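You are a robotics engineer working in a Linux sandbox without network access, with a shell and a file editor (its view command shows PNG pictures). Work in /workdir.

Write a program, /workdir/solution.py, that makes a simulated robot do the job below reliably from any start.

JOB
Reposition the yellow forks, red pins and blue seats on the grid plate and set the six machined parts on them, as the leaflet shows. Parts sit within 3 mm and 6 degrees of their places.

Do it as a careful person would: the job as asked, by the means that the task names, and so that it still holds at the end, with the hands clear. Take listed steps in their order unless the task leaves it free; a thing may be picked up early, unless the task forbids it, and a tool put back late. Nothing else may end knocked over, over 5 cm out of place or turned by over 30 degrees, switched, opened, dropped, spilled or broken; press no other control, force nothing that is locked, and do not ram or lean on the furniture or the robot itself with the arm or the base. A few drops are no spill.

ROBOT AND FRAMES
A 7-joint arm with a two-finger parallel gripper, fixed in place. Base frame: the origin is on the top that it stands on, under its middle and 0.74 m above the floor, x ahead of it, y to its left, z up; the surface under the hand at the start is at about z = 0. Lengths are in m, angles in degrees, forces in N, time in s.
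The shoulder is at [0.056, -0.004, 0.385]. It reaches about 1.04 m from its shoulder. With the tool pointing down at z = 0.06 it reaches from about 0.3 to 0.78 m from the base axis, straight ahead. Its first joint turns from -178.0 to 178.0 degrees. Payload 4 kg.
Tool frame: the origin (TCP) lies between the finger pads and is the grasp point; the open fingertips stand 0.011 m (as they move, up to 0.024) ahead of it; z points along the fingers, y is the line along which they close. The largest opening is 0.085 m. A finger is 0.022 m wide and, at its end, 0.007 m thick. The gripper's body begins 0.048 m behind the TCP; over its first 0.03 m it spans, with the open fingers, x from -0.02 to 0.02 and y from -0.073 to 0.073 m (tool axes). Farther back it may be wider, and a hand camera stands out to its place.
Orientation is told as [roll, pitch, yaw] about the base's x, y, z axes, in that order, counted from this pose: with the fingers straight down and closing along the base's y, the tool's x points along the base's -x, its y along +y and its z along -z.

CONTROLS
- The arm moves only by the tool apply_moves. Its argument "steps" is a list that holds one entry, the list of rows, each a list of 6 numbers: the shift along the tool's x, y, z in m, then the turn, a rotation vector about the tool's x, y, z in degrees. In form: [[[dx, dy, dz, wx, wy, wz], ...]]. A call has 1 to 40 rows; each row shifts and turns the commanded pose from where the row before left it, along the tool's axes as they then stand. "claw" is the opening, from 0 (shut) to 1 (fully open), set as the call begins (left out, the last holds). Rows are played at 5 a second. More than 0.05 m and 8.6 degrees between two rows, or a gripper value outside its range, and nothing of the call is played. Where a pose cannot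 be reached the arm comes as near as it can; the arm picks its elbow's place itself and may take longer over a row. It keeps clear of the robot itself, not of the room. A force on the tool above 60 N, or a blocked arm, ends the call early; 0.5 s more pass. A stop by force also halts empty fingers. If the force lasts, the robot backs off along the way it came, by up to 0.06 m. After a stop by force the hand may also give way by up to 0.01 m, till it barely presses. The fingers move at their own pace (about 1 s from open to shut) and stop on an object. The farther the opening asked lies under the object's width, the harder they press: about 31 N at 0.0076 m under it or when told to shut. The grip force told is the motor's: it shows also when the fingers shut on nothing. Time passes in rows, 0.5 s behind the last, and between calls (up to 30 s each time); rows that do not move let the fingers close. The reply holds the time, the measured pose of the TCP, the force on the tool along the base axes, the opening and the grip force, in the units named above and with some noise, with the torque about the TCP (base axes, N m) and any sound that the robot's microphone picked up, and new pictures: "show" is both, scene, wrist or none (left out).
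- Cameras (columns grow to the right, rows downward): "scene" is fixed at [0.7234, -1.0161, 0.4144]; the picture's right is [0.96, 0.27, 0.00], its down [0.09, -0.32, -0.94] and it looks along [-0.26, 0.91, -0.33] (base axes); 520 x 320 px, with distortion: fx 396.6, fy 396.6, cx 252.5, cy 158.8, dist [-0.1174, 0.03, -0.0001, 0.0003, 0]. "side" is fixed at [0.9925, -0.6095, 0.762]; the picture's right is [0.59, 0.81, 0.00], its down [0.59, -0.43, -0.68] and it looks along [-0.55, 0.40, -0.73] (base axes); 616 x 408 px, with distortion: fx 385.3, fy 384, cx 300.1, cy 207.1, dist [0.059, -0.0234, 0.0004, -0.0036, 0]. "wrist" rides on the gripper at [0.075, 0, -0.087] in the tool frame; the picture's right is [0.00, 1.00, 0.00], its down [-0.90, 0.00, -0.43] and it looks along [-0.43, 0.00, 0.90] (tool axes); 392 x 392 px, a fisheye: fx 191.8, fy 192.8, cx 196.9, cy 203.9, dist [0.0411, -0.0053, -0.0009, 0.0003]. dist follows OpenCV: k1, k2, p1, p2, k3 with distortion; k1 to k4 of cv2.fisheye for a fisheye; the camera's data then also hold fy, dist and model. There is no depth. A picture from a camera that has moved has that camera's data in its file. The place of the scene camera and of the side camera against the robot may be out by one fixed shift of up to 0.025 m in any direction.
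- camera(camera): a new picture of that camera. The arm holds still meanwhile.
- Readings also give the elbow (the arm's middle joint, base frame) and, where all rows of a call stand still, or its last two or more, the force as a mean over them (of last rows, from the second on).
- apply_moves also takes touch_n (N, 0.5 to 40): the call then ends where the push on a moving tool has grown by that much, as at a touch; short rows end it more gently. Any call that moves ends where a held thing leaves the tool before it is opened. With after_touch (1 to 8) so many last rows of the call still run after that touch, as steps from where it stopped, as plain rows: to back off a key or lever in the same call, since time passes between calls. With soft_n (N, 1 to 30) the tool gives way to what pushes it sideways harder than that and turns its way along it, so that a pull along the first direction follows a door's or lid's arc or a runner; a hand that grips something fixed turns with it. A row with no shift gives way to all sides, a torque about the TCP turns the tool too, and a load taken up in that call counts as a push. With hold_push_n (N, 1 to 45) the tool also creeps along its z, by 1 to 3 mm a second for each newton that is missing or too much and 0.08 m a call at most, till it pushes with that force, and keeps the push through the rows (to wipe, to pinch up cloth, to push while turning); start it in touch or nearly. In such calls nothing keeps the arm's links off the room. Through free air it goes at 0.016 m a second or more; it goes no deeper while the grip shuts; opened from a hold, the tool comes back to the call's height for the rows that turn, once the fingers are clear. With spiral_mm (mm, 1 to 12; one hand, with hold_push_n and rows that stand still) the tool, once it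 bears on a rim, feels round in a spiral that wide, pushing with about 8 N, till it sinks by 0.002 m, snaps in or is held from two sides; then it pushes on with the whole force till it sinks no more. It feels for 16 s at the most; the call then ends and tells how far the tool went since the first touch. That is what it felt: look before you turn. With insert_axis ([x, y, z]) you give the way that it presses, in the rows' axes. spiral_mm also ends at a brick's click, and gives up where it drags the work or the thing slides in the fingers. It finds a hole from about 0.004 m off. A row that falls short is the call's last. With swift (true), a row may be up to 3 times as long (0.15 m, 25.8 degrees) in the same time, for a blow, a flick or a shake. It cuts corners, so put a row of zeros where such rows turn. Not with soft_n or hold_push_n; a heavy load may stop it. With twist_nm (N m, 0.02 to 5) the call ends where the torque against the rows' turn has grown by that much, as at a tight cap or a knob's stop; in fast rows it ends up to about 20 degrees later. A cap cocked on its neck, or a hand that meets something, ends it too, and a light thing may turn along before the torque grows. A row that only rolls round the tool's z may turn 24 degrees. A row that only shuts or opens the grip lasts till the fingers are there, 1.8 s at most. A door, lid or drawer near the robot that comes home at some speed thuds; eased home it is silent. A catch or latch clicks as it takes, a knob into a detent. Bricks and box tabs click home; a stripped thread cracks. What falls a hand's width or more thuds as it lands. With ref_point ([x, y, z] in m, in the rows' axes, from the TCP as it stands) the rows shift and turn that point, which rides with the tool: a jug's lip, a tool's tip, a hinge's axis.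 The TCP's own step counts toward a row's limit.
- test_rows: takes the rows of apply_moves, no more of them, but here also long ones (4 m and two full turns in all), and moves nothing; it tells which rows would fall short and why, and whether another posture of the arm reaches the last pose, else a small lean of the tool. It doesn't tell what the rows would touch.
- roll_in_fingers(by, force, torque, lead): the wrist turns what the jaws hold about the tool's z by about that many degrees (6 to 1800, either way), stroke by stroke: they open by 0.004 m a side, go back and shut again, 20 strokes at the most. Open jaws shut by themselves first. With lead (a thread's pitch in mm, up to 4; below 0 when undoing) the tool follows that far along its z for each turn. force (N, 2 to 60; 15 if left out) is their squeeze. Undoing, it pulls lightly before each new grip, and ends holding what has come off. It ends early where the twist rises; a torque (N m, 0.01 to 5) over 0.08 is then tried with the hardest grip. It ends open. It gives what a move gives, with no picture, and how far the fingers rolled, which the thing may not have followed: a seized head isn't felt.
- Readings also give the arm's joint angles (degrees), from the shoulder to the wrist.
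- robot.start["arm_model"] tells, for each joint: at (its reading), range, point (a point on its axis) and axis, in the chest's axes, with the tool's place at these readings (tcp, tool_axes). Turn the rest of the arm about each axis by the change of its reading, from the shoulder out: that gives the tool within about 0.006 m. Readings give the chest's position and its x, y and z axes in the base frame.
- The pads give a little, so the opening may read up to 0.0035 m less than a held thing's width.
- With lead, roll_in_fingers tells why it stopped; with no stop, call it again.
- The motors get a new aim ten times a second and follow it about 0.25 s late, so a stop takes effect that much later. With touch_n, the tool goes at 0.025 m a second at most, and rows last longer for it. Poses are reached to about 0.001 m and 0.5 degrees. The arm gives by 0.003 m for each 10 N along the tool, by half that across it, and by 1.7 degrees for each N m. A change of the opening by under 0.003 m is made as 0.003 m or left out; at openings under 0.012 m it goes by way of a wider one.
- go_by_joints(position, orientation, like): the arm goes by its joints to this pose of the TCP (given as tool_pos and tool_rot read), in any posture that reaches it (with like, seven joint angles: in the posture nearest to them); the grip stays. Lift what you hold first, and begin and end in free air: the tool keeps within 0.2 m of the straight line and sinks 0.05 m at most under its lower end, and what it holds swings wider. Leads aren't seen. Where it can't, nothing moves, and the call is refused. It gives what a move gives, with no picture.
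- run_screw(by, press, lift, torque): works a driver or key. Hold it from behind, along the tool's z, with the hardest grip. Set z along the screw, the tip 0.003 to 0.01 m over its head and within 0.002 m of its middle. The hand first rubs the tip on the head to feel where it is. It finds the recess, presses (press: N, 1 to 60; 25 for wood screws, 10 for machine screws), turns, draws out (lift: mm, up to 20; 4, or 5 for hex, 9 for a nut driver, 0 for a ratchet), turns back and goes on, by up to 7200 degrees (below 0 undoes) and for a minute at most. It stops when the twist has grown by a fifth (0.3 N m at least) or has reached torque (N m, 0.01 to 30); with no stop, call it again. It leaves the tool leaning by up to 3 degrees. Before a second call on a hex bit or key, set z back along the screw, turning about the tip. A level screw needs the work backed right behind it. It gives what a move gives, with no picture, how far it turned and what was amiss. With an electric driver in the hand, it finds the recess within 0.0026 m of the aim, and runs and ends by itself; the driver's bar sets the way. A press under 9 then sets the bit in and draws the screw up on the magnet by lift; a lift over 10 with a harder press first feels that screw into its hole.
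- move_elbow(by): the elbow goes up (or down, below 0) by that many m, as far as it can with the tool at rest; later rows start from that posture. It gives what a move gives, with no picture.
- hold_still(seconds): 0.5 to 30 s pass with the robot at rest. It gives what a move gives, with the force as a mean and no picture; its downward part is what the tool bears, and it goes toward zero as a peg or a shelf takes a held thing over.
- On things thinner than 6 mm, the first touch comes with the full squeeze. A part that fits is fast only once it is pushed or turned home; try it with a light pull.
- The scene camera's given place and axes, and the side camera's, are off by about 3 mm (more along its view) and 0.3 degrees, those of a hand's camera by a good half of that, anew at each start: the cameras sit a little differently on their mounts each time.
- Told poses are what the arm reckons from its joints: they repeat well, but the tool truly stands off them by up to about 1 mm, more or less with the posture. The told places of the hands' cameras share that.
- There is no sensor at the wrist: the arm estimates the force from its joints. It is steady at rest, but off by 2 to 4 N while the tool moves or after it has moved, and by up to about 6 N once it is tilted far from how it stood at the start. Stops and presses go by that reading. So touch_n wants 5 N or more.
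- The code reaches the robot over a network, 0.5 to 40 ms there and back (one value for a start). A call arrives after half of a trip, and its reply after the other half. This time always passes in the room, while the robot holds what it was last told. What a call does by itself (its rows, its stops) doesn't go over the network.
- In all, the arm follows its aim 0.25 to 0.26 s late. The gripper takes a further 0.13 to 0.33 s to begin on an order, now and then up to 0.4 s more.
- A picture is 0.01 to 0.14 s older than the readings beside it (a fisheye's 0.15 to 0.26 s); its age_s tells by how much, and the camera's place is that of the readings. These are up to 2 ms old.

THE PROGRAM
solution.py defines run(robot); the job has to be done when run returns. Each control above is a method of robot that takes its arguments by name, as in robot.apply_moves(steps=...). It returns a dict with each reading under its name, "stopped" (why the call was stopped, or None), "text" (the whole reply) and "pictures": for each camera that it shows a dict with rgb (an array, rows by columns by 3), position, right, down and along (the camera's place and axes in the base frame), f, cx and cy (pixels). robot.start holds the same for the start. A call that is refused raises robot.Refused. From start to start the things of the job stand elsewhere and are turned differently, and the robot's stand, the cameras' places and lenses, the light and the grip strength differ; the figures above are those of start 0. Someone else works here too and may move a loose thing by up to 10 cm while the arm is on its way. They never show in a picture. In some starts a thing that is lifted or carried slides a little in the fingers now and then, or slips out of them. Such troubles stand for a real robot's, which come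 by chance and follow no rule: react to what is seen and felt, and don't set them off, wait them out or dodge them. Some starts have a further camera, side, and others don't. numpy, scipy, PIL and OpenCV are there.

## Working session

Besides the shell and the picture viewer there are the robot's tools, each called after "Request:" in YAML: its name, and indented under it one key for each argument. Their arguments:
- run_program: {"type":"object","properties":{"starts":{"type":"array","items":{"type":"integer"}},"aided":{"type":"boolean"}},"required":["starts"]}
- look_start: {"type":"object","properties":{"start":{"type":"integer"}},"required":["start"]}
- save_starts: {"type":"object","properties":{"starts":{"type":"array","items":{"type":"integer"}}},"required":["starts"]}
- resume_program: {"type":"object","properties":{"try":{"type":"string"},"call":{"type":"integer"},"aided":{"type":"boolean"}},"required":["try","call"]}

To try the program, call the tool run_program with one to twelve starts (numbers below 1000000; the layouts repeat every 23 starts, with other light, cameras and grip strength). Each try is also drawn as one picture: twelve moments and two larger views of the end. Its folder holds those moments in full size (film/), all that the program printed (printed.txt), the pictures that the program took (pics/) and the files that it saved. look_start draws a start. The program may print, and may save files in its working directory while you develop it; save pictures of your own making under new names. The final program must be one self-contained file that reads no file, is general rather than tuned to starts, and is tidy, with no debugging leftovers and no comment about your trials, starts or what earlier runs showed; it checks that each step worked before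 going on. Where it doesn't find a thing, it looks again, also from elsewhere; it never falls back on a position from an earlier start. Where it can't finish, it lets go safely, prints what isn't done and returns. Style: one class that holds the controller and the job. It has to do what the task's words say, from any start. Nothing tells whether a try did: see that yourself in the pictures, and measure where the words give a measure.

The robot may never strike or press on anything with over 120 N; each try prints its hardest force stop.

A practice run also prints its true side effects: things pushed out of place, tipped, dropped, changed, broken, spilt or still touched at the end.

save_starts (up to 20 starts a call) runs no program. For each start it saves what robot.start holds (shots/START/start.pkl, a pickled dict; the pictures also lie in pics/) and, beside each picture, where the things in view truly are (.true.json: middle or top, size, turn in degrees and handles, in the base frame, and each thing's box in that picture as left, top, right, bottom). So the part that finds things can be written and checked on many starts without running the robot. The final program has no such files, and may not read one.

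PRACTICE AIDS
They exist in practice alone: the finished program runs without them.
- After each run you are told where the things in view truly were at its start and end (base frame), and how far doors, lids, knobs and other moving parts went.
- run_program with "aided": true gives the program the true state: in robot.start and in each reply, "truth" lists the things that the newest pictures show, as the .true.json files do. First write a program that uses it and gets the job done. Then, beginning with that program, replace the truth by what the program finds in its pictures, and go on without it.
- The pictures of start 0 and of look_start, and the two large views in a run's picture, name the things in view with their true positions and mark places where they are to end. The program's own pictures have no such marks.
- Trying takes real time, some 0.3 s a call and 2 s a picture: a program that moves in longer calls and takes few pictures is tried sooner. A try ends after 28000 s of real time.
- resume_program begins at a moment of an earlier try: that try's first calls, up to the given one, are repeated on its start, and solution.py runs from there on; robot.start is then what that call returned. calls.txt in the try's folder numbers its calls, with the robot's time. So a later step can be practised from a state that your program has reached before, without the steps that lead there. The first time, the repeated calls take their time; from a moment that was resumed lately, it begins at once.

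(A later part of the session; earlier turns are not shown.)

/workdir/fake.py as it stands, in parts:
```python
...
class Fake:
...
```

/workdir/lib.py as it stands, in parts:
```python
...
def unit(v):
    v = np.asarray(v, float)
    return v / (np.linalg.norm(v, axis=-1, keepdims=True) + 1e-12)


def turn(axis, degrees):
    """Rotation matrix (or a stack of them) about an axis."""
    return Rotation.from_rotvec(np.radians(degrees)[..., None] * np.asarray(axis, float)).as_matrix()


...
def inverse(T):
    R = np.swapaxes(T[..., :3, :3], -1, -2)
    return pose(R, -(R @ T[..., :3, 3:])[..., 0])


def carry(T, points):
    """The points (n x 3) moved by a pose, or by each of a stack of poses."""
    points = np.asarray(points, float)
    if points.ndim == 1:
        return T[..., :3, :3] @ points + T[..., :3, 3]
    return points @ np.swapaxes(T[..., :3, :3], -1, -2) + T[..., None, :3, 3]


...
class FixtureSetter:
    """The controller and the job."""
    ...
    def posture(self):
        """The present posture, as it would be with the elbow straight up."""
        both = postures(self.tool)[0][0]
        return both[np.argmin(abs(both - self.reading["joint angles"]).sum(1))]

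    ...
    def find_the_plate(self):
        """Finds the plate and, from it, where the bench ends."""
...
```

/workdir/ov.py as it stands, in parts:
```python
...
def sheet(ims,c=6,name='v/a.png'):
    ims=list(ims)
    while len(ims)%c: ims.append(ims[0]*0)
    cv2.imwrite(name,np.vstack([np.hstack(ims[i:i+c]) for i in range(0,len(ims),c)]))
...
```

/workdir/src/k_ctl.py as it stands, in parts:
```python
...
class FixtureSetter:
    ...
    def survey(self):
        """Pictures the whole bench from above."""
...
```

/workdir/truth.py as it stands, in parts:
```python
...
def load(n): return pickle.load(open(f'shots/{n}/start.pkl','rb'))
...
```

```bash
cd /workdir && cat src/g_arm.py src/k_ctl.py; cat fake.py x_survey.py truth.py ov.py build.py
```

```text
# ---------------------------------------------------------------- arm and hand

SHOULDER = np.array([0.06, 0.0, 0.3848])
UPPER_ARM, FOREARM, WRIST_TO_TCP = 0.4208, 0.3144, 0.3095
HALF_TURN = np.diag([-1.0, -1.0, 1.0])
MAX_OPENING = 85 * MM


def forward(q):
    """Tool pose, elbow and wrist for joint angles whose third is zero."""
    swing = turn(Z, q[..., 0])
    forearm = swing @ turn(Y, q[..., 1] + q[..., 3])
    elbow = SHOULDER + UPPER_ARM * (swing @ turn(Y, q[..., 1]))[..., 2]
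    wrist = elbow + FOREARM * forearm[..., 2]
    R = forearm @ turn(Z, -q[..., 4]) @ turn(Y, q[..., 5]) @ turn(Z, -q[..., 6]) @ HALF_TURN
    return pose(R, wrist + WRIST_TO_TCP * R[..., 2]), elbow, wrist


def postures(T):
    """The two elbow-up postures (n x 2 x 7) for tool poses, and how strained each is."""
    T = T.reshape(-1, 4, 4)
    w = T[:, :3, 3] - WRIST_TO_TCP * T[:, :3, 2] - SHOULDER
    cosine = (np.sum(w * w, 1) - UPPER_ARM ** 2 - FOREARM ** 2) / (2 * UPPER_ARM * FOREARM)
    bend = np.arccos(np.clip(cosine, -1, 1))
    out = np.hypot(w[:, 0], w[:, 1])
    lean = np.arctan2(out, w[:, 2]) - np.arctan2(FOREARM * np.sin(bend), UPPER_ARM + FOREARM * np.cos(bend))
    M = turn(Y, -np.degrees(lean + bend)) @ turn(Z, -heading(w)) @ T[:, :3, :3] @ HALF_TURN
    q = np.degrees(np.stack([np.arctan2(w[:, 1], w[:, 0]), lean, 0 * bend, bend, -np.arctan2(M[:, 1, 2], M[:, 0, 2]),
                             np.arccos(np.clip(M[:, 2, 2], -1, 1)), -np.arctan2(M[:, 2, 1], -M[:, 2, 0])], 1))
    q = np.stack([q, wrap(q * [1, 1, 1, 1, 1, -1, 1] + [0, 0, 0, 0, 180, 0, 180])], 1)
    a = abs(q)
    spare = np.min([150 - a[..., 0], 120 - a[..., 1], a[..., 3] - 12, 142 - a[..., 3],
                    167 - a[..., 4], 113 - a[..., 5], 167 - a[..., 6]], 0)
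    strain = np.clip(1 - spare / 15, 0, 1) + 0.8 * np.clip(1 - a[..., 5] / 22, 0, 1)
    return q, np.where((spare > 0) & (out > 0.12)[:, None], strain, np.inf)


def tip_reach(width):
    """How far the fingertips stand ahead of the TCP at an opening."""
    return 11 * MM + 0.95 * (np.sqrt(0.0571 ** 2 - (width / 2 - 0.0049) ** 2) - 0.043)


def hand_boxes(width):
    """The hand as boxes in the tool frame: two corners and a spacing for points on it."""
    w, tip = width / 2 / MM, tip_reach(width) / MM
    finger = [((-11, w, tip - 6), (11, w + 7.5, tip), 6), ((-11, w, tip - 38), (11, w + 13.5, tip - 6), 8),
              ((-19, w + 2, -50), (19, w + 32, tip - 36), 10), ((-19, 0, -100), (19, max(w + 31, 68), -48), 12)]
    mirrored = [((a[0], -b[1], a[2]), (b[0], -a[1], b[2]), s) for a, b, s in finger]
    body = [((-34, -34, -165), (34, 34, -100), 14), ((-56, -17, -127), (38, 17, -86), 14),
            ((63, -16, -122), (97, 16, -85), 12), ((36, -46, -172), (81, 46, -136), 16)]
    return [(np.array(a) * MM, np.array(b) * MM, s * MM) for a, b, s in finger + mirrored + body]


def hand_points(width, boxes=slice(None)):
    """Points all over the hand's surface."""
    points = []
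    for low, high, spacing in hand_boxes(width)[boxes]:
        axes = [np.linspace(a, b, int(np.ceil((b - a) / spacing)) + 1) for a, b in zip(low, high)]
        cells = np.stack(np.meshgrid(*axes), -1).reshape(-1, 3)
        points.append(cells[np.any(np.isclose(cells, low) | np.isclose(cells, high), 1)])
    return np.concatenate(points)


def behind_box(eye, points, low, high):
    """Whether the line from the eye to each point passes through a box."""
    way = points - eye
    way = np.where(abs(way) < 1e-9, 1e-9, way)
    a, b = (low - eye) / way, (high - eye) / way
    enter, leave = np.minimum(a, b).max(-1), np.maximum(a, b).min(-1)
    return (enter < leave) & (enter < 1) & (leave > 0)


# ---------------------------------------------------------------- the room

PLATFORM = np.array([[-0.09, -0.135, 0.068], [0.125, 0.235, 0.1]])
COLUMNS = [((0, 0), 0.115, 0.07), ((-0.05, 0.185), 0.035, 2.0), (SHOULDER[:2], 0.06, 0.45)]
CELL, MAP_CORNER, MAP_SIZE = 2 * MM, np.array([-0.5, -1.0]), (1000, 900)
MARGINS = np.array([2, 5, 10, 24]) * MM


def stand_distance(points):
    """How far the points are from the robot's own stand."""
    gap = np.linalg.norm(np.maximum(np.maximum(PLATFORM[0] - points, points - PLATFORM[1]), 0), axis=-1)
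    for middle, radius, top in COLUMNS:
        aside = np.hypot(points[..., 0] - middle[0], points[..., 1] - middle[1]) - radius
        gap = np.minimum(gap, np.maximum(aside, points[..., 2] - top))
    return gap


def map_cells(points):
    cells = ((points[..., :2] - MAP_CORNER) / CELL + 0.5).astype(np.int32)
    return np.clip(cells[..., 1], 0, MAP_SIZE[0] - 1), np.clip(cells[..., 0], 0, MAP_SIZE[1] - 1)


def map_grid(z=0.0):
    return level_grid(*[MAP_CORNER[k] + CELL * np.arange(MAP_SIZE[1 - k]) for k in (0, 1)], z)


def widened(heights, by):
    if by > 6 * CELL:
        coarse = cv2.dilate(heights, np.ones((4, 4), np.uint8), anchor=(0, 0))[::4, ::4]
        return np.kron(widened(coarse, by / 4) if by <= 24 * CELL else widened(widened(coarse, by / 8), by / 8),
                       np.ones((4, 4), np.float32))
    return cv2.dilate(heights, cv2.getStructuringElement(cv2.MORPH_ELLIPSE, (2 * round(by / CELL) + 1,) * 2))


def make_room(floor, walls, solids):
    """Height maps of all that is in the way, with growing margins round it."""
    tops = walls.copy()
    for points in solids:
        np.maximum.at(tops, map_cells(points), points[:, 2].astype(np.float32))
    tops[tops <= 0] = -1
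    layers = [np.maximum(widened(floor, min(m, 4 * MM)) + 1.3 * MM, widened(tops, m) + m) for m in MARGINS[:3]]
    both = np.maximum(tops, floor)
    return Record(tops=both, layers=np.stack(layers, -1).astype(np.float32),
                  transit=widened(both, MARGINS[3]) + MARGINS[3], arm=widened(both, 0.056) + 0.05)


def crowding(room, points):
    """How tightly sets of points (n x m x 3) pass what is in the way: 0 if freely, inf if not at all."""
    under = (room.layers[map_cells(points)] > points[..., 2:]).any(1)
    cost = np.where(under[:, 0], np.inf, under[:, 1] * 1.5 + under[:, 2] * 0.5)
    near = np.isfinite(cost) & (points[..., 0].min(1) < PLATFORM[1, 0] + 0.03)
    gap = stand_distance(points[near]).min(1, initial=1)
    cost[near] += np.where(gap < 5 * MM, np.inf, 2 * np.clip(1 - gap / 0.025, 0, 1))
    return cost


def arm_clear(room, q):
    """Whether the arm's links, in each posture, keep off the room and the stand."""
    T, elbow, wrist = forward(q)
    flange = carry(T, [0, 0, -0.19])
    points = np.concatenate([np.linspace(a, b, 5, axis=-2) for a, b in ((elbow, wrist), (wrist, flange))], -2)
    return ((room.arm[map_cells(points)] < points[..., 2]) & (stand_distance(points) > 0.06)).all(-1)


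def way_clear(room, qa, qb, points):
    """Whether the hand's points and the arm pass freely as the joints go from qa to qb."""
    q = np.linspace(qa, qb, 2 + int(abs(qb - qa).max() / 2.5))
    at = carry(forward(q)[0], points)
    return bool(np.all(room.transit[map_cells(at)] < at[..., 2]) and stand_distance(at).min() > 0.02
                and arm_clear(room, q).all())


# ---------------------------------------------------------------- the robot

class Trouble(Exception):
    """A step that did not come off."""


class FixtureSetter:
    """The controller and the job."""

    def __init__(self, robot):
        self.robot = robot
        self.reading = robot.start
        self.shapes = make_shapes()
        self.mount = np.eye(4)
        self.white = np.ones(3)
        self.plate = None
        self.floor = np.zeros(MAP_SIZE, np.float32)
        self.walls = np.zeros(MAP_SIZE, np.float32)
        self.bench = None
        self.things = []
        self.held = None
        self.grasp = None
        self.views = []

    # -- moving

    @property
    def tool(self):
        R = Rotation.from_euler("xyz", self.reading["tool_rot"], degrees=True).as_matrix() @ DOWN
        return pose(R, self.reading["tool_pos"])

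    @property
    def opening(self):
        return self.reading["gripper_width"]

    def glide(self, goals, step=0.04, rest=0, **options):
        """Moves straight through the poses.  Tells whether it got to the end unstopped."""
        rows, T = [], self.tool
        for goal in goals:
            shift, spin = goal[:3, 3] - T[:3, 3], rotation_vector(T[:3, :3].T @ goal[:3, :3])
            count = int(max(np.linalg.norm(shift) / step, np.degrees(np.linalg.norm(spin)) / 8)) + 1
            for k in range(count):
                R = T[:3, :3] @ Rotation.from_rotvec(spin * k / count).as_matrix()
                rows.append(np.r_[R.T @ shift / count, np.degrees(spin) / count].tolist())
            T = goal
        rows += [[0.0] * 6] * rest
        for k in range(0, len(rows), 40):
            self.reading = self.robot.apply_moves(steps=[rows[k:k + 40]], **options)
            if self.reading["stopped"]:
                return False
        return True

    def open_to(self, width):
        self.glide([], rest=1, claw=float(np.clip(width / MAX_OPENING, 0, 1)))

    def room(self, without=(), extra=()):
        solids = [carry(t.T, t.shape.solid) for t in self.things if t is not self.held
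                  and not any(t is other for other in without)]
        return make_room(self.floor, self.walls, solids + list(extra))

    def load_points(self):
        """Points on the hand and on what it holds, in the tool frame."""
        points = hand_points(self.opening)[::2]
        return points if self.held is None else np.r_[points, carry(self.grasp, self.held.shape.skin)]

    def posture(self):
        """The present posture, as it would be with the elbow straight up."""
        both = postures(self.tool)[0][0]
        return both[np.argmin(abs(both - self.reading["joint angles"]).sum(1))]

    def route(self, goal):
        """Postures that lead from above the tool's place to above the goal, clear of everything."""
        room, points, now = self.room(), self.load_points(), self.posture()
        lifts = np.array([0, 0.025, 0.05, 0.08, 0.12, 0.16, 0.21, 0.27, 0.34])
        ends = []
        for T in (self.tool, goal):
            q, strain = postures(shifted(T, lifts[:, None] * Z))
            ends.append([(lifts[k], q[k, w], strain[0, w]) for k in range(len(lifts)) for w in (0, 1)
                         if (np.isfinite(strain[k, w]) or k == 0 and T is not goal)
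                         and abs(q[k, w] - q[0, w]).max() < 100 and way_clear(room, q[k, w], q[k, w], points)])
        starts = [(lift, q) for lift, q, _ in ends[0] if abs(q - now).max() < 100]
        pairs = [(abs(b - a).max() / 60 + (la + lb) * 5 + strain, a, b)
                 for la, a in starts for lb, b, strain in ends[1] if np.isfinite(strain)]
        pairs.sort(key=lambda p: p[0])
        for _, a, b in pairs[:40]:
            if way_clear(room, a, b, points):
                return [a, b]
        for (_, a, b), swing in itertools.product(pairs[:20], (0, -25, 25, -50, 50)):
            via = np.array([(a[0] + b[0]) / 2 + swing, 20, 0, 85, *(a[4:] + b[4:]) / 2])
            if way_clear(room, a, via, points) and way_clear(room, via, b, points):
                return [a, via, b]
        raise Trouble("no clear way for the arm")

    def go_by_joints(self, q):
        T = forward(q)[0]
        angles = Rotation.from_matrix(T[:3, :3] @ DOWN).as_euler("xyz", degrees=True)
        self.reading = self.robot.go_by_joints(position=T[:3, 3].tolist(), orientation=angles.tolist(), like=q.tolist())

    def swing(self, qa, qb, splits=2):
        """Goes by the joints from one posture to another, in halves if the robot finds it too far."""
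        try:
            self.go_by_joints(qb)
        except self.robot.Refused:
            if not splits:
                raise Trouble("the arm refused a move") from None
            self.swing(qa, (qa + qb) / 2, splits - 1)
            self.swing((qa + qb) / 2, qb, splits - 1)

    def travel(self, goal, **options):
        """Rises, goes over to above the goal and comes straight down to it."""
        stops = self.route(goal)
        path = np.concatenate([np.linspace(a, b, 60) for a, b in zip(stops, stops[1:])])
        poses = forward(path)[0]
        tame = np.all(np.isfinite(postures(poses)[1]).any(1)) and abs(path[:, 5]).min() > 14
        if tame and abs(self.posture() - self.reading["joint angles"]).max() < 20:
            gone = np.cumsum(np.maximum(np.linalg.norm(np.diff(poses[:, :3, 3], axis=0), axis=1) / 0.038,
                                        abs(np.diff(path, axis=0)).sum(1) / 22))
            marks = np.searchsorted(gone, np.linspace(0, gone[-1], int(gone[-1] / 2) + 2)[1:-1])
            self.glide([poses[0], *poses[marks + 1], poses[-1], goal], rest=1, **options)
        else:
            self.glide([poses[0]], **options)
            for a, b in zip(stops, stops[1:]):
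                self.swing(a, b)
            self.glide([goal], rest=1)
        if not self.is_at(goal, 8 * MM, 3):
            raise Trouble("the arm did not get where it should")

    def is_at(self, goal, distance, degrees):
        off = inverse(goal) @ self.tool
        return np.linalg.norm(off[:3, 3]) < distance and np.degrees(np.linalg.norm(rotation_vector(off[:3, :3]))) < degrees

    # -- looking

    def picture(self):
        shot = self.robot.camera(camera="wrist")["pictures"]["wrist"]
        view = make_view(shot, self.mount, self.tool, self.opening)
        classify(view, self.white)
        self.views.append(view)
        return view

    def look_at(self, target, distance, side=None, unlike=()):
        """Takes a picture of a point, from as straight above as is handy.

        side is the heading that the camera should have; unlike are views that
        this one should differ from.
        """
        slants = [(0, 0)] + [(lean, way) for lean in (18, 34, 48) for way in range(0, 360, 30)]
        rays_ = np.array([turn(Z, way) @ turn(Y, lean) @ turn(Z, spin) @ DOWN
                          for lean, way in slants for spin in range(0, 360, 30)])
        camera = (inverse(self.views[0].tool) @ self.views[0].told)[:3, 3]
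        eyes = target - rays_[:, :, 2] * distance
        R = rays_ @ turn(Y, 8)
        goals = pose(R, eyes - R @ camera)
        q, strain = postures(goals)
        room = self.room()
        cost = strain + abs(q - self.posture()).max(2) / 90 + np.where(arm_clear(room, q), 0, np.inf)
        cost = cost.min(1) + (angle_between(rays_[:, :, 2], -Z) / 25) ** 2
        if side is not None:
            cost += (wrap(heading(R[:, :, 0]) - side) / 50) ** 2
        for view in unlike:
            cost += 6 * np.clip(1 - angle_between(view.T[:3, 3] - target, eyes - target) / 30, 0, 1)
        sight = np.linspace(eyes, target + 0.05 * Z, 30, axis=1)
        cost += 5 * ((room.tops[map_cells(sight)] > sight[..., 2]) | (stand_distance(sight) <= 0)).any(1)
        points = self.load_points()
        usable = [k for k in np.argsort(cost)[:150] if np.isfinite(cost[k])]
        at = carry(goals[usable], points)
        clear = (room.transit[map_cells(at)] < at[..., 2]).all(1) & (stand_distance(at).min(1, initial=1) > 0.02)
        for k in np.array(usable, int)[clear][:3]:
            try:
                self.travel(goals[k])
                return self.picture()
            except Trouble:
                continue
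        return None

    def find_the_plate(self):
        """Finds the plate and, from it, where the bench ends."""
        pictures = self.robot.start["pictures"]
        self.views.append(make_view(pictures["wrist"], self.mount, self.tool, self.opening))
        plates = (find_plate(make_view(pictures[name])) for name in ("wrist", "side", "scene") if name in pictures)
        self.plate = next((T for T in plates if T is not None), None)
        self.walls[:] = 0.23
        for way, side in itertools.product((0, 25, -25), (90, 0)):
            if self.plate is None:
                view = self.look_at(turn(Z, way) @ [0.5, 0, 0], 0.48, side)
                self.plate = view and find_plate(view)
        if self.plate is None:
            raise Trouble("the plate was not found")
        self.set_plate(self.plate)
        local = carry(inverse(self.plate), map_grid().reshape(-1, 3)).reshape(*MAP_SIZE, 3)
        behind = local[..., 1] - PLATE_HALF[1]
        self.walls = np.select([behind > 0.27, behind > 0.05], [1.0, np.minimum(0.09 + 2 * (behind - 0.05), 0.28)],
                               0.09).astype(np.float32)

    def set_plate(self, plate):
        self.plate = plate
        local = (map_grid() - plate[:3, 3]) @ plate[:3, :3]
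        self.floor = (np.all(abs(local[..., :2]) < PLATE_HALF, -1) * PLATE_TOP).astype(np.float32)

    def survey(self):
        """Pictures the whole bench from above."""
        spots = [(0, 0.03, 0), (0.33, 0.08, -90), (0.33, -0.2, -90), (0, -0.22, -90), (-0.33, -0.2, 90),
                 (-0.33, 0.08, 90), (0, 0.05, 180)]
        views = []
        for x, y, side in spots:
            target = carry(self.plate, [x, y, -PLATE_TOP])
            while stand_distance(target + 0.08 * Z) < 0.06:
                target[:2] += unit(target[:2] - PLATFORM.mean(0)[:2]) * 0.01
            views.append(self.look_at(target, 0.33, heading(self.plate[:3, 0]) + side))
        return [view for view in views if view is not None]

# kinematic stand-in for the robot: no physics, no new pictures
from lib import *
from truth import load
class Fake:
    class Refused(Exception): pass
    def __init__(s,n):
        s.start=load(n); s.r=dict(s.start); s.t=0; s.calls=[]
        s.T=pose(Rotation.from_euler('xyz',s.r['tool_rot'],degrees=True).as_matrix()@DOWN,s.r['tool_pos']); s.q=np.array(s.r['joint angles'])
        s.cam=inverse(s.T)@make_view(s.start['pictures']['wrist']).told
    def rep(s):
        s.r=dict(s.r); s.r.update({'tool_pos':s.T[:3,3].tolist(),'tool_rot':Rotation.from_matrix(s.T[:3,:3]@DOWN).as_euler('xyz',degrees=True).tolist(),'joint angles':s.q.tolist(),'time_s':s.t,'stopped':None}); return s.r
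    def apply_moves(s,steps,claw=None,**k):
        assert 1<=len(steps[0])<=40
        for r in steps[0]:
            assert np.linalg.norm(r[:3])<=0.05 and np.linalg.norm(r[3:])<=8.6
            s.T=s.T@small_pose(np.r_[r[:3],np.radians(r[3:])]); q=postures(s.T)[0][0]; s.q=q[np.argmin(abs(q-s.q).sum(1))]; s.t+=0.2
        if claw is not None: s.r['gripper_width']=claw*0.085
        s.t+=0.5; s.calls.append('r%d'%len(steps[0])); return s.rep()
    def go_by_joints(s,position,orientation,like):
        q=np.array(like); d=abs(q-s.q).max(); s.t+=1+d/22; s.q=q; s.T=forward(q)[0]; s.calls.append('J%d'%d); return s.rep()
    def camera(s,camera):
        p=dict(s.start['pictures']['wrist']); T=s.T@s.cam; p.update(position=T[:3,3],right=T[:3,0],down=T[:3,1],along=T[:3,2]); s.calls.append('|'); return {'pictures':{'wrist':p}}
if __name__=='__main__':
    import time
    for n in range(23):
        f=Fake(n); j=FixtureSetter(f); t=time.time()
        try: j.find_the_plate(); vs=j.survey()
        except Trouble as e: print(n,e); continue
        print(n,len(vs),round(f.t),'%.1f'%(time.time()-t),' '.join(f.calls))
def run(robot):
    import pickle,time
    t0=time.time()
    j=FixtureSetter(robot)
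    j.find_the_plate(); print('plate',j.plate[:2,3],len(j.views),j.reading['time_s'])
    vs=j.survey(); print(len(vs),j.reading['time_s'],time.time()-t0)
    pickle.dump((j.plate,[{k:v for k,v in vars(w).items() if k not in('maps','image')} for w in vs]),open('survey.pkl','wb'))
import json,glob,pickle,numpy as np
def load(n): return pickle.load(open(f'shots/{n}/start.pkl','rb'))
def things(n):
    out={}
    for f in glob.glob(f'shots/{n}/pics/*.true.json'):
        for t in json.load(open(f))['things']:
            out[(t['name'],tuple(t.get('centre',t.get('top'))))]=t
    return sorted(out.values(),key=lambda t:t['name'])
if __name__=='__main__':
    import sys
    for n in map(int,sys.argv[1:]):
        print('==',n)
        for t in things(n): print('  ',{k:v for k,v in t.items() if k!='box'})
from lib import *
import pickle
np.set_printoptions(precision=4,suppress=True,linewidth=170)
def overlay(shape,T,view,N=300,half=None,txt='',match=True):
    c=carry(T,shape.middle); ext=np.ptp(shape.edges[:,0],axis=0).max()
    u=project(view,c); h=(half or ext*0.68)/np.linalg.norm(c-view.T[:3,3])*view.f[0]*1.1; k=N/2/h
    im=cv2.warpAffine(view.rgb[...,::-1].copy(),np.array([[k,0,N/2-k*u[0]],[0,k,N/2-k*u[1]]]),(N,N),flags=cv2.INTER_CUBIC)
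    im=(255*(im/255.)**0.7).astype(np.uint8)
    m=match_edges(shape,T,view,1.5)
    for p,w,mn,o in zip(m.pixels,m.weight,m.main,m.off):
        q=((p-u)*k+N/2)*16; col=(255,0,255) if mn else (255,255,0)
        if mn and (w<0.5 or abs(o)>0.8): col=(0,0,255)
        cv2.circle(im,tuple(q.astype(int)),16,col,-1,cv2.LINE_AA,4)
    cv2.putText(im,txt,(3,14),0,0.45,(255,255,255),1); return im
def sheet(ims,c=6,name='v/a.png'):
    ims=list(ims)
    while len(ims)%c: ims.append(ims[0]*0)
    cv2.imwrite(name,np.vstack([np.hstack(ims[i:i+c]) for i in range(0,len(ims),c)]))
NAME={'yellow fork':'fork','red locating pin':'pin','blue seat':'seat','brass shaft':'shaft','black tie bar':'tie bar'}
import glob,sys
src=''.join(open(f).read() for f in sorted(glob.glob('/workdir/src/*.py')))
open('/workdir/lib.py','w').write(src)
if len(sys.argv)>1:
    extra=open(sys.argv[1]).read() if sys.argv[1]!='final' else ''
    open('/workdir/solution.py','w').write(src.rstrip('\n')+'\n'+('\n\n'+extra if extra else ''))
```

```bash
cd /workdir && python3 - <<'E'
import re
s=open('src/a_head.py').read()
s=s.replace('''    return Rotation.from_rotvec(np.radians(degrees)[..., None] * np.asarray(axis, float)).as_matrix()
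''','''    a = np.radians(degrees)[..., None, None]
    K = np.cross(np.eye(3), unit(axis))
    return np.eye(3) + np.sin(a) * K + (1 - np.cos(a)) * (K @ K)
''')
open('src/a_head.py','w').write(s)
E
python3 build.py && python3 -c "
from lib import *
print(turn(Z,30.), Rotation.from_rotvec([0,0,np.pi/6]).as_matrix()); print(turn(Y,np.zeros((2,3))).shape, turn(Z,30).shape)
" && time python3 fake.py
```

```text
[[ 0.8660254 -0.5        0.       ]
 [ 0.5        0.8660254  0.       ]
 [ 0.         0.         1.       ]] [[ 0.8660254 -0.5        0.       ]
 [ 0.5        0.8660254  0.       ]
 [ 0.         0.         1.       ]]
(2, 3, 3, 3) (3, 3)
0 7 32 1.2 r22 | r11 | r11 | r11 | r20 | r40 r6 | r21 |
1 7 37 1.6 r11 | r25 | r40 r13 | r9 | r1 J143 r2 | r11 | r13 |
2 0 0 2.2 
3 7 23 1.8 r1 J19 r2 | r9 | r11 | r13 | r30 | r9 | r12 |
4 7 25 1.8 r11 | r18 | r13 | r13 | r26 | r11 | r16 |
5 7 29 1.6 r24 | r20 | r11 | r11 | r31 | r11 | r19 |
6 7 32 1.7 r1 J113 r2 | r13 | r11 | r11 | r1 J134 r2 | r13 | r18 |
7 7 26 1.5 r11 | r13 | r9 | r11 | r1 J145 r2 | r11 | r13 |
8 7 29 1.4 r1 J130 r2 | r13 | r11 | r11 | r24 | r11 | r18 |
9 7 28 1.2 r1 J70 r2 | r18 | r9 | r11 | r31 | r9 | r17 |
10 7 25 1.3 r13 | r18 | r11 | r11 | r26 | r11 | r18 |
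11 7 24 1.2 r1 J29 r2 | r11 | r13 | r13 | r26 | r11 | r13 |
12 7 22 1.3 r8 | r9 | r11 | r13 | r30 | r9 | r12 |
13 7 22 1.3 r9 | r13 | r11 | r11 | r26 | r9 | r15 |
14 7 25 1.2 r13 | r18 | r13 | r13 | r26 | r11 | r16 |
15 7 22 1.3 r9 | r13 | r5 | r11 | r30 | r9 | r18 |
16 7 25 1.9 r11 | r17 | r13 | r11 | r26 | r11 | r18 |
17 7 30 2.1 r1 J66 r2 | r15 | r11 | r11 | r1 J151 r2 | r13 | r14 |
18 7 33 1.5 r1 J58 r2 | r15 | r9 | r11 | r20 | r40 r6 | r21 |
19 7 27 1.3 r1 J80 r2 | r11 | r11 | r11 | r31 | r11 | r13 |
20 7 25 1.7 r14 | r18 | r13 | r13 | r26 | r9 | r15 |
21 7 25 1.7 r1 J34 r2 | r11 | r13 | r13 | r24 | r11 | r16 |
22 0 0 2.6 
real	1m7.083s
user	1m7.487s
sys	0m2.479s
```

```bash
cd /workdir && python3 - <<'E'
from fake import *
np.set_printoptions(precision=3,suppress=True)
for n in range(23):
    f=Fake(n); j=FixtureSetter(f)
    j.find_the_plate()
    print(n,carry(inverse(j.plate),f.T[:3,3]), np.array(f.start['tool_pos']), f.start['tool_rot'],np.array(f.start['joint angles']).round(0), j.posture().round(0))
E
```

```text
0 [ 0.056 -0.257  0.257] [ 0.413 -0.377  0.277] [0.0, 0.0, 0.1] [ -44.   34.    4.   83.   -3.   62. -131.] [ -47.   34.    0.   83.   -0.   62. -133.]
1 [0.014 0.193 0.282] [ 0.433 -0.327  0.302] [0.0, 0.0, -0.1] [ -36.   30.    8.   85.   -4.   65. -135.] [ -41.   30.    0.   85.   -0.   64. -139.]
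2 [-0.091  0.199  0.232] [ 0.542 -0.036  0.252] [0.0, 0.0, 0.0] [  25.   38.   48.   94.  -31.   62. -148.] [  -4.   32.    0.   92.   -0.   55. -176.]
3 [-0.073  0.039  0.314] [0.474 0.175 0.334] [0.0, -0.1, -0.1] [ -5.  29. -43.  90.  21.  69. 138.] [ 23.  23.   0.  92.   0.  66. 157.]
4 [ 0.14  -0.237  0.222] [0.307 0.448 0.242] [0.0, 0.1, 0.0] [ 57.  37.  -6.  87.   4.  57. 116.] [ 61.  36.   0.  87.  -0.  57. 119.]
5 [-0.284  0.137  0.231] [0.223 0.434 0.251] [0.0, 0.0, 0.0] [ 65.  30.  -6.  96.   4.  53. 108.] [ 69.  30.   0.  97.  -0.  53. 111.]
6 [-0.037 -0.18   0.3  ] [0.561 0.001 0.32 ] [0.0, 0.0, 0.0] [-33.  46. -66.  81.  42.  80. 147.] [  0.  30.   0.  82.  -0.  68. 180.]
7 [-0.047 -0.296  0.224] [0.373 0.395 0.244] [0.0, 0.0, 0.1] [ 46.  36.  -9.  88.   7.  56. 123.] [ 52.  35.   0.  89.  -0.  56. 128.]
8 [-0.038 -0.08   0.305] [ 0.51  -0.247  0.325] [0.0, -0.1, 0.1] [ -10.   33.   32.   80.  -18.   72. -137.] [ -29.   31.    0.   79.   -0.   69. -151.]
9 [-0.071 -0.426  0.264] [ 0.524 -0.144  0.284] [0.0, 0.0, 0.1] [   9.   35.   43.   90.  -25.   65. -141.] [ -17.   30.    0.   89.   -0.   60. -163.]
10 [ 0.22  -0.263  0.238] [0.279 0.378 0.258] [0.0, 0.0, 0.0] [ 54.  27.  -8. 101.   5.  52. 116.] [ 60.  27.   0. 101.  -0.  52. 120.]
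11 [ 0.101 -0.014  0.232] [0.399 0.179 0.252] [0.0, 0.0, -0.1] [  7.  24. -27. 111.  15.  48. 138.] [ 28.  22.   0. 112.  -0.  47. 152.]
12 [ 0.043 -0.007  0.238] [0.354 0.223 0.258] [0.1, 0.0, -0.1] [ 24.  20. -16. 113.   7.  47. 135.] [ 37.  19.   0. 114.  -0.  47. 143.]
13 [ 0.03  -0.213  0.228] [0.414 0.378 0.248] [0.0, 0.0, 0.0] [ 42.  37.  -7.  85.   5.  58. 129.] [ 47.  37.   0.  85.  -0.  58. 133.]
14 [ 0.205 -0.239  0.231] [0.245 0.452 0.251] [0.0, 0.0, 0.0] [ 64.  33.  -6.  91.   4.  56. 109.] [ 68.  33.   0.  91.  -0.  56. 112.]
15 [-0.009 -0.183  0.237] [0.359 0.349 0.257] [0.0, 0.0, 0.0] [ 43.  30.  -9.  96.   5.  54. 126.] [ 49.  29.   0.  97.  -0.  54. 131.]
16 [ 0.102 -0.29   0.295] [0.388 0.38  0.315] [0.0, 0.0, -0.1] [ 49.  30.   0.  83.  -0.  67. 131.] [ 49.  30.   0.  83.  -0.  67. 131.]
17 [ 0.089 -0.334  0.23 ] [ 0.592 -0.053  0.25 ] [0.1, 0.0, 0.1] [  20.   44.   47.   82.  -34.   68. -148.] [  -6.   38.    0.   81.   -0.   60. -174.]
18 [-0.074  0.054  0.251] [ 0.54  -0.064  0.271] [0.0, 0.0, 0.0] [  20.   36.   45.   92.  -28.   64. -148.] [  -8.   31.    0.   91.   -0.   58. -172.]
19 [-0.043 -0.442  0.33 ] [ 0.503 -0.206  0.35 ] [0.0, 0.0, 0.0] [  -4.   29.   34.   83.  -17.   73. -140.] [ -25.   27.    0.   82.   -0.   71. -155.]
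20 [ 0.291 -0.222  0.243] [0.147 0.436 0.263] [0.1, 0.0, 0.0] [74. 27. -7. 99.  4. 53. 98.] [ 79.  27.   0. 100.  -0.  53. 101.]
21 [-0.059  0.15   0.284] [0.556 0.014 0.304] [0.0, -0.1, 0.0] [-33.  47. -67.  84.  44.  78. 144.] [  2.  30.   0.  85.   0.  64. 178.]
22 [-0.151  0.206  0.224] [0.576 0.008 0.244] [0.0, -0.1, 0.0] [-30.  52. -61.  85.  46.  71. 144.] [  1.  37.   0.  86.   0.  57. 179.]
```

```bash
cd /workdir && python3 - <<'E'
s=open('src/k_ctl.py').read()
s=s.replace('''if (np.isfinite(strain[k, w]) or k == 0 and T is not goal)''','''if (np.isfinite(strain[k, w]) or T is not goal and (k == 0 or q[k, w, 3] > 25))''')
open('src/k_ctl.py','w').write(s)
E
python3 build.py x_survey.py && python3 - <<'E'
from fake import *
for n in (2,22):
    f=Fake(n); j=FixtureSetter(f)
    j.find_the_plate(); vs=j.survey(); print(n,len(vs),round(f.t),' '.join(f.calls))
E
```

```text
2 7 30 r3 J33 r2 | r38 | r11 | r11 | r26 | r9 | r15 |
22 7 25 r3 J20 r2 | r12 | r13 | r13 | r26 | r9 | r15 |
```

Request:
run_program:
  starts: [0,1,2,3,4,5]

```text
start 0: the program ran to its end; ended at 36 s after 18 calls; force stops 0; side effects: none; picture: runs/009_start0/film.png
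truly, at the start (base frame, m): yellow fork middle [0.406, -0.347, 0.018], turned 158.0 degrees; yellow fork middle [0.494, -0.363, 0.018], turned 58.0 degrees; red locating pin middle [0.661, -0.216, 0.031], turned -60.0 degrees; red locating pin middle [0.381, 0.068, 0.012], turned 53.0 degrees; red locating pin middle [0.424, -0.255, 0.024], turned 0.0 degrees; red locating pin middle [0.815, -0.209, 0.024], turned 173.0 degrees; blue seat middle [0.386, 0.125, 0.018], turned 133.0 degrees; blue seat middle [0.687, -0.073, 0.018], turned 69.0 degrees; blue seat middle [0.373, -0.198, 0.019], turned 137.0 degrees; brass shaft middle [0.292, 0.181, 0.012], turned -55.0 degrees; pillow block middle [0.324, 0.038, 0.022], turned 30.0 degrees; black tie bar middle [0.173, -0.025, 0.008], turned -50.0 degrees; brass bush middle [0.755, -0.405, 0.02], turned -8.0 degrees; steel bush middle [0.701, -0.358, 0.02], turned 176.0 degrees; nylon bush middle [0.861, -0.316, 0.02], turned -75.0 degrees
truly, at the end (base frame, m): yellow fork middle [0.406, -0.347, 0.018], turned 158.0 degrees; yellow fork middle [0.494, -0.363, 0.018], turned 58.0 degrees; red locating pin middle [0.661, -0.216, 0.031], turned -60.0 degrees; red locating pin middle [0.381, 0.068, 0.012], turned 53.0 degrees; red locating pin middle [0.424, -0.255, 0.024], turned 0.0 degrees; red locating pin middle [0.815, -0.209, 0.024], turned 173.0 degrees; blue seat middle [0.386, 0.125, 0.018], turned 133.0 degrees; blue seat middle [0.687, -0.073, 0.018], turned 69.0 degrees; blue seat middle [0.373, -0.198, 0.019], turned 137.0 degrees; brass shaft middle [0.292, 0.181, 0.012], turned -55.0 degrees; pillow block middle [0.324, 0.038, 0.022], turned 30.0 degrees; black tie bar middle [0.173, -0.025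, 0.008], turned -50.0 degrees; brass bush middle [0.755, -0.405, 0.02], turned -8.0 degrees; steel bush middle [0.701, -0.358, 0.02], turned 176.0 degrees; nylon bush middle [0.861, -0.316, 0.02], turned -75.0 degrees; leaflet middle [0.785, 0.049, 0.133], turned -49.0 degrees
plate [ 0.55420879 -0.15541658] 1 0.0
7 35.9 37.195188760757446

start 1: the program ran to its end; ended at 44 s after 18 calls; force stops 0; side effects: none; picture: runs/009_start1/film.png
truly, at the start (base frame, m): yellow fork middle [0.3, -0.049, 0.045], turned 180.0 degrees; yellow fork middle [0.3, -0.109, 0.045], turned 180.0 degrees; red locating pin middle [0.706, -0.17, 0.024], turned 17.0 degrees; red locating pin middle [0.477, 0.065, 0.024], turned 94.0 degrees; red locating pin middle [0.384, 0.031, 0.024], turned 28.0 degrees; red locating pin middle [0.644, -0.323, 0.012], turned 0.0 degrees; blue seat middle [0.876, -0.087, 0.018], turned -148.0 degrees; blue seat middle [0.77, 0.085, 0.018], turned 151.0 degrees; blue seat middle [0.332, 0.154, 0.018], turned 172.0 degrees; brass shaft middle [0.769, -0.189, 0.012], turned -94.0 degrees; pillow block middle [0.882, -0.211, 0.022], turned 157.0 degrees; black tie bar middle [0.713, -0.077, 0.008], turned 94.0 degrees; brass bush middle [0.396, 0.105, 0.02], turned 91.0 degrees; steel bush middle [0.189, 0.115, 0.02], turned 44.0 degrees; nylon bush middle [0.21, -0.239, 0.02], turned 143.0 degrees; leaflet middle [0.471, -0.452, 0.133], turned -177.0 degrees
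truly, at the end (base frame, m): yellow fork middle [0.3, -0.049, 0.045], turned 180.0 degrees; yellow fork middle [0.3, -0.109, 0.045], turned 180.0 degrees; red locating pin middle [0.706, -0.17, 0.024], turned 17.0 degrees; red locating pin middle [0.477, 0.065, 0.024], turned 94.0 degrees; red locating pin middle [0.384, 0.031, 0.024], turned 28.0 degrees; red locating pin middle [0.644, -0.323, 0.012], turned 0.0 degrees; blue seat middle [0.876, -0.087, 0.018], turned -148.0 degrees; blue seat middle [0.77, 0.085, 0.018], turned 151.0 degrees; blue seat middle [0.332, 0.154, 0.018], turned 172.0 degrees; brass shaft middle [0.769, -0.189, 0.012], turned -94.0 degrees; pillow block middle [0.882, -0.211, 0.022], turned 157.0 degrees; black tie bar middle [0.713, -0.077, 0.008], turned 94.0 degrees; brass bush middle [0.396, 0.105, 0.02], turned 91.0 degrees; steel bush middle [0.189, 0.115, 0.02], turned 44.0 degrees; nylon bush middle [0.21, -0.239, 0.02], turned 143.0 degrees; leaflet middle [0.471, -0.452, 0.133], turned -177.0 degrees
plate [ 0.44837475 -0.1341609 ] 1 0.0
7 43.5 44.24432587623596

start 2: the program ran to its end; ended at 38 s after 20 calls; force stops 0; side effects: none; picture: runs/009_start2/film.png
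truly, at the start (base frame, m): yellow fork middle [0.108, 0.407, 0.018], turned 108.0 degrees; yellow fork middle [0.3, 0.191, 0.045], turned 180.0 degrees; red locating pin middle [0.448, 0.027, 0.024], turned -89.0 degrees; red locating pin middle [0.715, 0.156, 0.024], turned -82.0 degrees; red locating pin middle [0.568, 0.018, 0.024], turned -18.0 degrees; red locating pin middle [0.521, 0.42, 0.024], turned -92.0 degrees; blue seat middle [0.453, 0.326, 0.019], turned 1.0 degrees; blue seat middle [0.689, 0.012, 0.019], turned 34.0 degrees; blue seat middle [0.359, 0.313, 0.018], turned 129.0 degrees; brass shaft middle [0.794, 0.054, 0.012], turned 102.0 degrees; pillow block middle [0.821, 0.178, 0.022], turned -159.0 degrees; black tie bar middle [0.784, 0.318, 0.008], turned -44.0 degrees; brass bush middle [0.054, 0.376, 0.02], turned -37.0 degrees; steel bush middle [0.202, 0.176, 0.02], turned -148.0 degrees; nylon bush middle [0.203, 0.093, 0.02], turned -161.0 degrees; leaflet middle [0.537, -0.129, 0.133], turned -177.0 degrees
truly, at the end (base frame, m): yellow fork middle [0.108, 0.407, 0.018], turned 108.0 degrees; yellow fork middle [0.3, 0.191, 0.045], turned 180.0 degrees; red locating pin middle [0.448, 0.027, 0.024], turned -89.0 degrees; red locating pin middle [0.715, 0.156, 0.024], turned -82.0 degrees; red locating pin middle [0.568, 0.018, 0.024], turned -18.0 degrees; red locating pin middle [0.521, 0.42, 0.024], turned -92.0 degrees; blue seat middle [0.453, 0.326, 0.019], turned 1.0 degrees; blue seat middle [0.689, 0.012, 0.019], turned 34.0 degrees; blue seat middle [0.359, 0.313, 0.018], turned 129.0 degrees; brass shaft middle [0.794, 0.054, 0.012], turned 102.0 degrees; pillow block middle [0.821, 0.178, 0.022], turned -159.0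 degrees; black tie bar middle [0.784, 0.318, 0.008], turned -44.0 degrees; brass bush middle [0.054, 0.376, 0.02], turned -37.0 degrees; steel bush middle [0.202, 0.176, 0.02], turned -148.0 degrees; nylon bush middle [0.203, 0.093, 0.02], turned -161.0 degrees; leaflet middle [0.537, -0.129, 0.133], turned -177.0 degrees
plate [0.45162614 0.16358699] 1 0.0
7 38.2 40.9808132648468

start 3: the program ran to its end; ended at 30 s after 18 calls; force stops 0; side effects: none; picture: runs/009_start3/film.png
truly, at the start (base frame, m): yellow fork middle [0.221, 0.468, 0.018], turned 121.0 degrees; yellow fork middle [0.25, 0.241, 0.045], turned -180.0 degrees; red locating pin middle [0.168, 0.238, 0.024], turned -73.0 degrees; red locating pin middle [0.503, 0.078, 0.024], turned -12.0 degrees; red locating pin middle [0.466, 0.45, 0.024], turned 91.0 degrees; red locating pin middle [0.132, 0.393, 0.012], turned -56.0 degrees; blue seat middle [0.618, 0.446, 0.018], turned 2.0 degrees; blue seat middle [0.364, 0.379, 0.019], turned -2.0 degrees; blue seat middle [0.339, 0.069, 0.018], turned -19.0 degrees; brass shaft middle [0.82, 0.078, 0.012], turned 90.0 degrees; pillow block middle [0.7, 0.499, 0.022], turned -106.0 degrees; black tie bar middle [0.743, 0.208, 0.008], turned 166.0 degrees; brass bush middle [0.221, 0.376, 0.02], turned -17.0 degrees; steel bush middle [0.117, 0.431, 0.02], turned 7.0 degrees; nylon bush middle [0.098, 0.271, 0.02], turned -164.0 degrees; leaflet middle [0.369, -0.087, 0.133], turned 179.0 degrees
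truly, at the end (base frame, m): yellow fork middle [0.221, 0.468, 0.018], turned 121.0 degrees; yellow fork middle [0.25, 0.241, 0.045], turned -180.0 degrees; red locating pin middle [0.168, 0.238, 0.024], turned -73.0 degrees; red locating pin middle [0.503, 0.078, 0.024], turned -12.0 degrees; red locating pin middle [0.466, 0.45, 0.024], turned 91.0 degrees; red locating pin middle [0.132, 0.393, 0.012], turned -56.0 degrees; blue seat middle [0.618, 0.446, 0.018], turned 2.0 degrees; blue seat middle [0.364, 0.379, 0.019], turned -2.0 degrees; blue seat middle [0.339, 0.069, 0.018], turned -19.0 degrees; brass shaft middle [0.82, 0.078, 0.012], turned 90.0 degrees; pillow block middle [0.7, 0.499, 0.022], turned -106.0 degrees; black tie bar middle [0.743, 0.208, 0.008], turned 166.0 degrees; brass bush middle [0.221, 0.376, 0.02], turned -17.0 degrees; steel bush middle [0.117, 0.431, 0.02], turned 7.0 degrees; nylon bush middle [0.098, 0.271, 0.02], turned -164.0 degrees; leaflet middle [0.369, -0.087, 0.133], turned 179.0 degrees
plate [0.40021967 0.2142812 ] 1 0.0
7 30.0 33.91641974449158

start 4: the program ran to its end; ended at 29 s after 16 calls; force stops 0; side effects: none; picture: runs/009_start4/film.png
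truly, at the start (base frame, m): yellow fork middle [0.3, 0.301, 0.045], turned 180.0 degrees; yellow fork middle [0.419, 0.052, 0.011], turned 0.0 degrees; red locating pin middle [0.217, 0.257, 0.024], turned 144.0 degrees; red locating pin middle [0.175, 0.166, 0.012], turned -93.0 degrees; red locating pin middle [0.58, 0.438, 0.024], turned 48.0 degrees; red locating pin middle [0.395, 0.357, 0.024], turned 5.0 degrees; blue seat middle [0.653, 0.051, 0.019], turned -1.0 degrees; blue seat middle [0.79, 0.275, 0.018], turned -6.0 degrees; blue seat middle [0.512, 0.412, 0.018], turned 19.0 degrees; brass shaft middle [0.874, 0.171, 0.012], turned 132.0 degrees; pillow block middle [0.783, -0.024, 0.022], turned -154.0 degrees; black tie bar middle [0.813, 0.338, 0.008], turned 178.0 degrees; brass bush middle [0.09, 0.27, 0.02], turned -145.0 degrees; steel bush middle [0.401, 0.433, 0.02], turned 16.0 degrees; nylon bush middle [0.34, 0.392, 0.02], turned -167.0 degrees
truly, at the end (base frame, m): yellow fork middle [0.3, 0.301, 0.045], turned 180.0 degrees; yellow fork middle [0.419, 0.052, 0.011], turned 0.0 degrees; red locating pin middle [0.217, 0.257, 0.024], turned 144.0 degrees; red locating pin middle [0.175, 0.166, 0.012], turned -93.0 degrees; red locating pin middle [0.58, 0.438, 0.024], turned 48.0 degrees; red locating pin middle [0.395, 0.357, 0.024], turned 5.0 degrees; blue seat middle [0.653, 0.051, 0.019], turned -1.0 degrees; blue seat middle [0.79, 0.275, 0.018], turned -6.0 degrees; blue seat middle [0.512, 0.412, 0.018], turned 19.0 degrees; brass shaft middle [0.874, 0.171, 0.012], turned 132.0 degrees; pillow block middle [0.783, -0.024, 0.022], turned -154.0 degrees; black tie bar middle [0.813, 0.338, 0.008], turned 178.0 degrees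; brass bush middle [0.09, 0.27, 0.02], turned -145.0 degrees; steel bush middle [0.401, 0.433, 0.02], turned 16.0 degrees; nylon bush middle [0.34, 0.392, 0.02], turned -167.0 degrees; leaflet middle [0.431, -0.087, 0.133], turned 177.0 degrees
plate [0.44826845 0.2114414 ] 1 0.0
7 29.5 33.08767223358154

start 5: the program ran to its end; ended at 39 s after 18 calls; force stops 0; side effects: none; picture: runs/009_start5/film.png
truly, at the start (base frame, m): yellow fork middle [0.823, 0.212, 0.018], turned -77.0 degrees; yellow fork middle [0.714, 0.136, 0.028], turned 19.0 degrees; red locating pin middle [0.263, 0.513, 0.024], turned -46.0 degrees; red locating pin middle [0.225, 0.171, 0.012], turned -90.0 degrees; red locating pin middle [0.378, 0.104, 0.012], turned 0.0 degrees; red locating pin middle [0.264, 0.225, 0.024], turned 42.0 degrees; blue seat middle [0.606, 0.432, 0.018], turned 33.0 degrees; blue seat middle [0.366, 0.051, 0.018], turned 54.0 degrees; blue seat middle [0.462, 0.449, 0.019], turned -2.0 degrees; brass shaft middle [0.075, 0.261, 0.012], turned 1.0 degrees; pillow block middle [0.187, 0.533, 0.022], turned -71.0 degrees; black tie bar middle [0.262, 0.003, 0.008], turned 143.0 degrees; brass bush middle [0.515, 0.146, 0.02], turned -161.0 degrees; steel bush middle [0.826, 0.33, 0.02], turned 16.0 degrees; nylon bush middle [0.855, 0.128, 0.02], turned 168.0 degrees; leaflet middle [0.519, 0.6, 0.133], turned -4.0 degrees
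truly, at the end (base frame, m): yellow fork middle [0.823, 0.212, 0.018], turned -77.0 degrees; yellow fork middle [0.714, 0.136, 0.028], turned 19.0 degrees; red locating pin middle [0.263, 0.513, 0.024], turned -46.0 degrees; red locating pin middle [0.225, 0.171, 0.012], turned -90.0 degrees; red locating pin middle [0.378, 0.104, 0.012], turned 0.0 degrees; red locating pin middle [0.264, 0.225, 0.024], turned 42.0 degrees; blue seat middle [0.606, 0.432, 0.018], turned 33.0 degrees; blue seat middle [0.366, 0.051, 0.018], turned 54.0 degrees; blue seat middle [0.462, 0.449, 0.019], turned -2.0 degrees; brass shaft middle [0.075, 0.261, 0.012], turned 1.0 degrees; pillow block middle [0.187, 0.533, 0.022], turned -71.0 degrees; black tie bar middle [0.262, 0.003, 0.008], turned 143.0 degrees; brass bush middle [0.515, 0.146, 0.02], turned -161.0 degrees; steel bush middle [0.826, 0.33, 0.02], turned 16.0 degrees; nylon bush middle [0.855, 0.128, 0.02], turned 168.0 degrees; leaflet middle [0.519, 0.6, 0.133], turned -4.0 degrees
plate [0.50612426 0.29467653] 1 0.0
7 39.3 38.9933979511261
```

```bash
cd /workdir && ls runs/009_start3 runs/009_start3/pics | head -50; rm -f v/a.png; python3 - <<'E'
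from ov import *
ims=[]
for n in (3,5):
    pl,vs=pickle.load(open(f'runs/009_start{n}/survey.pkl','rb'))
    ims+=[v['rgb'][...,::-1] for v in vs]+[vs[0]['rgb']*0]
sheet(ims,4)
E
```

```text
runs/009_start3:
calls.txt
film
film.png
pics
printed.txt
solution.py
survey.pkl

runs/009_start3/pics:
000_scene.json
000_scene.png
000_side.json
000_side.png
000_wrist.json
000_wrist.png
005_wrist.json
005_wrist.png
007_wrist.json
007_wrist.png
010_wrist.json
010_wrist.png
012_wrist.json
012_wrist.png
015_wrist.json
015_wrist.png
020_wrist.json
020_wrist.png
022_wrist.json
022_wrist.png
```

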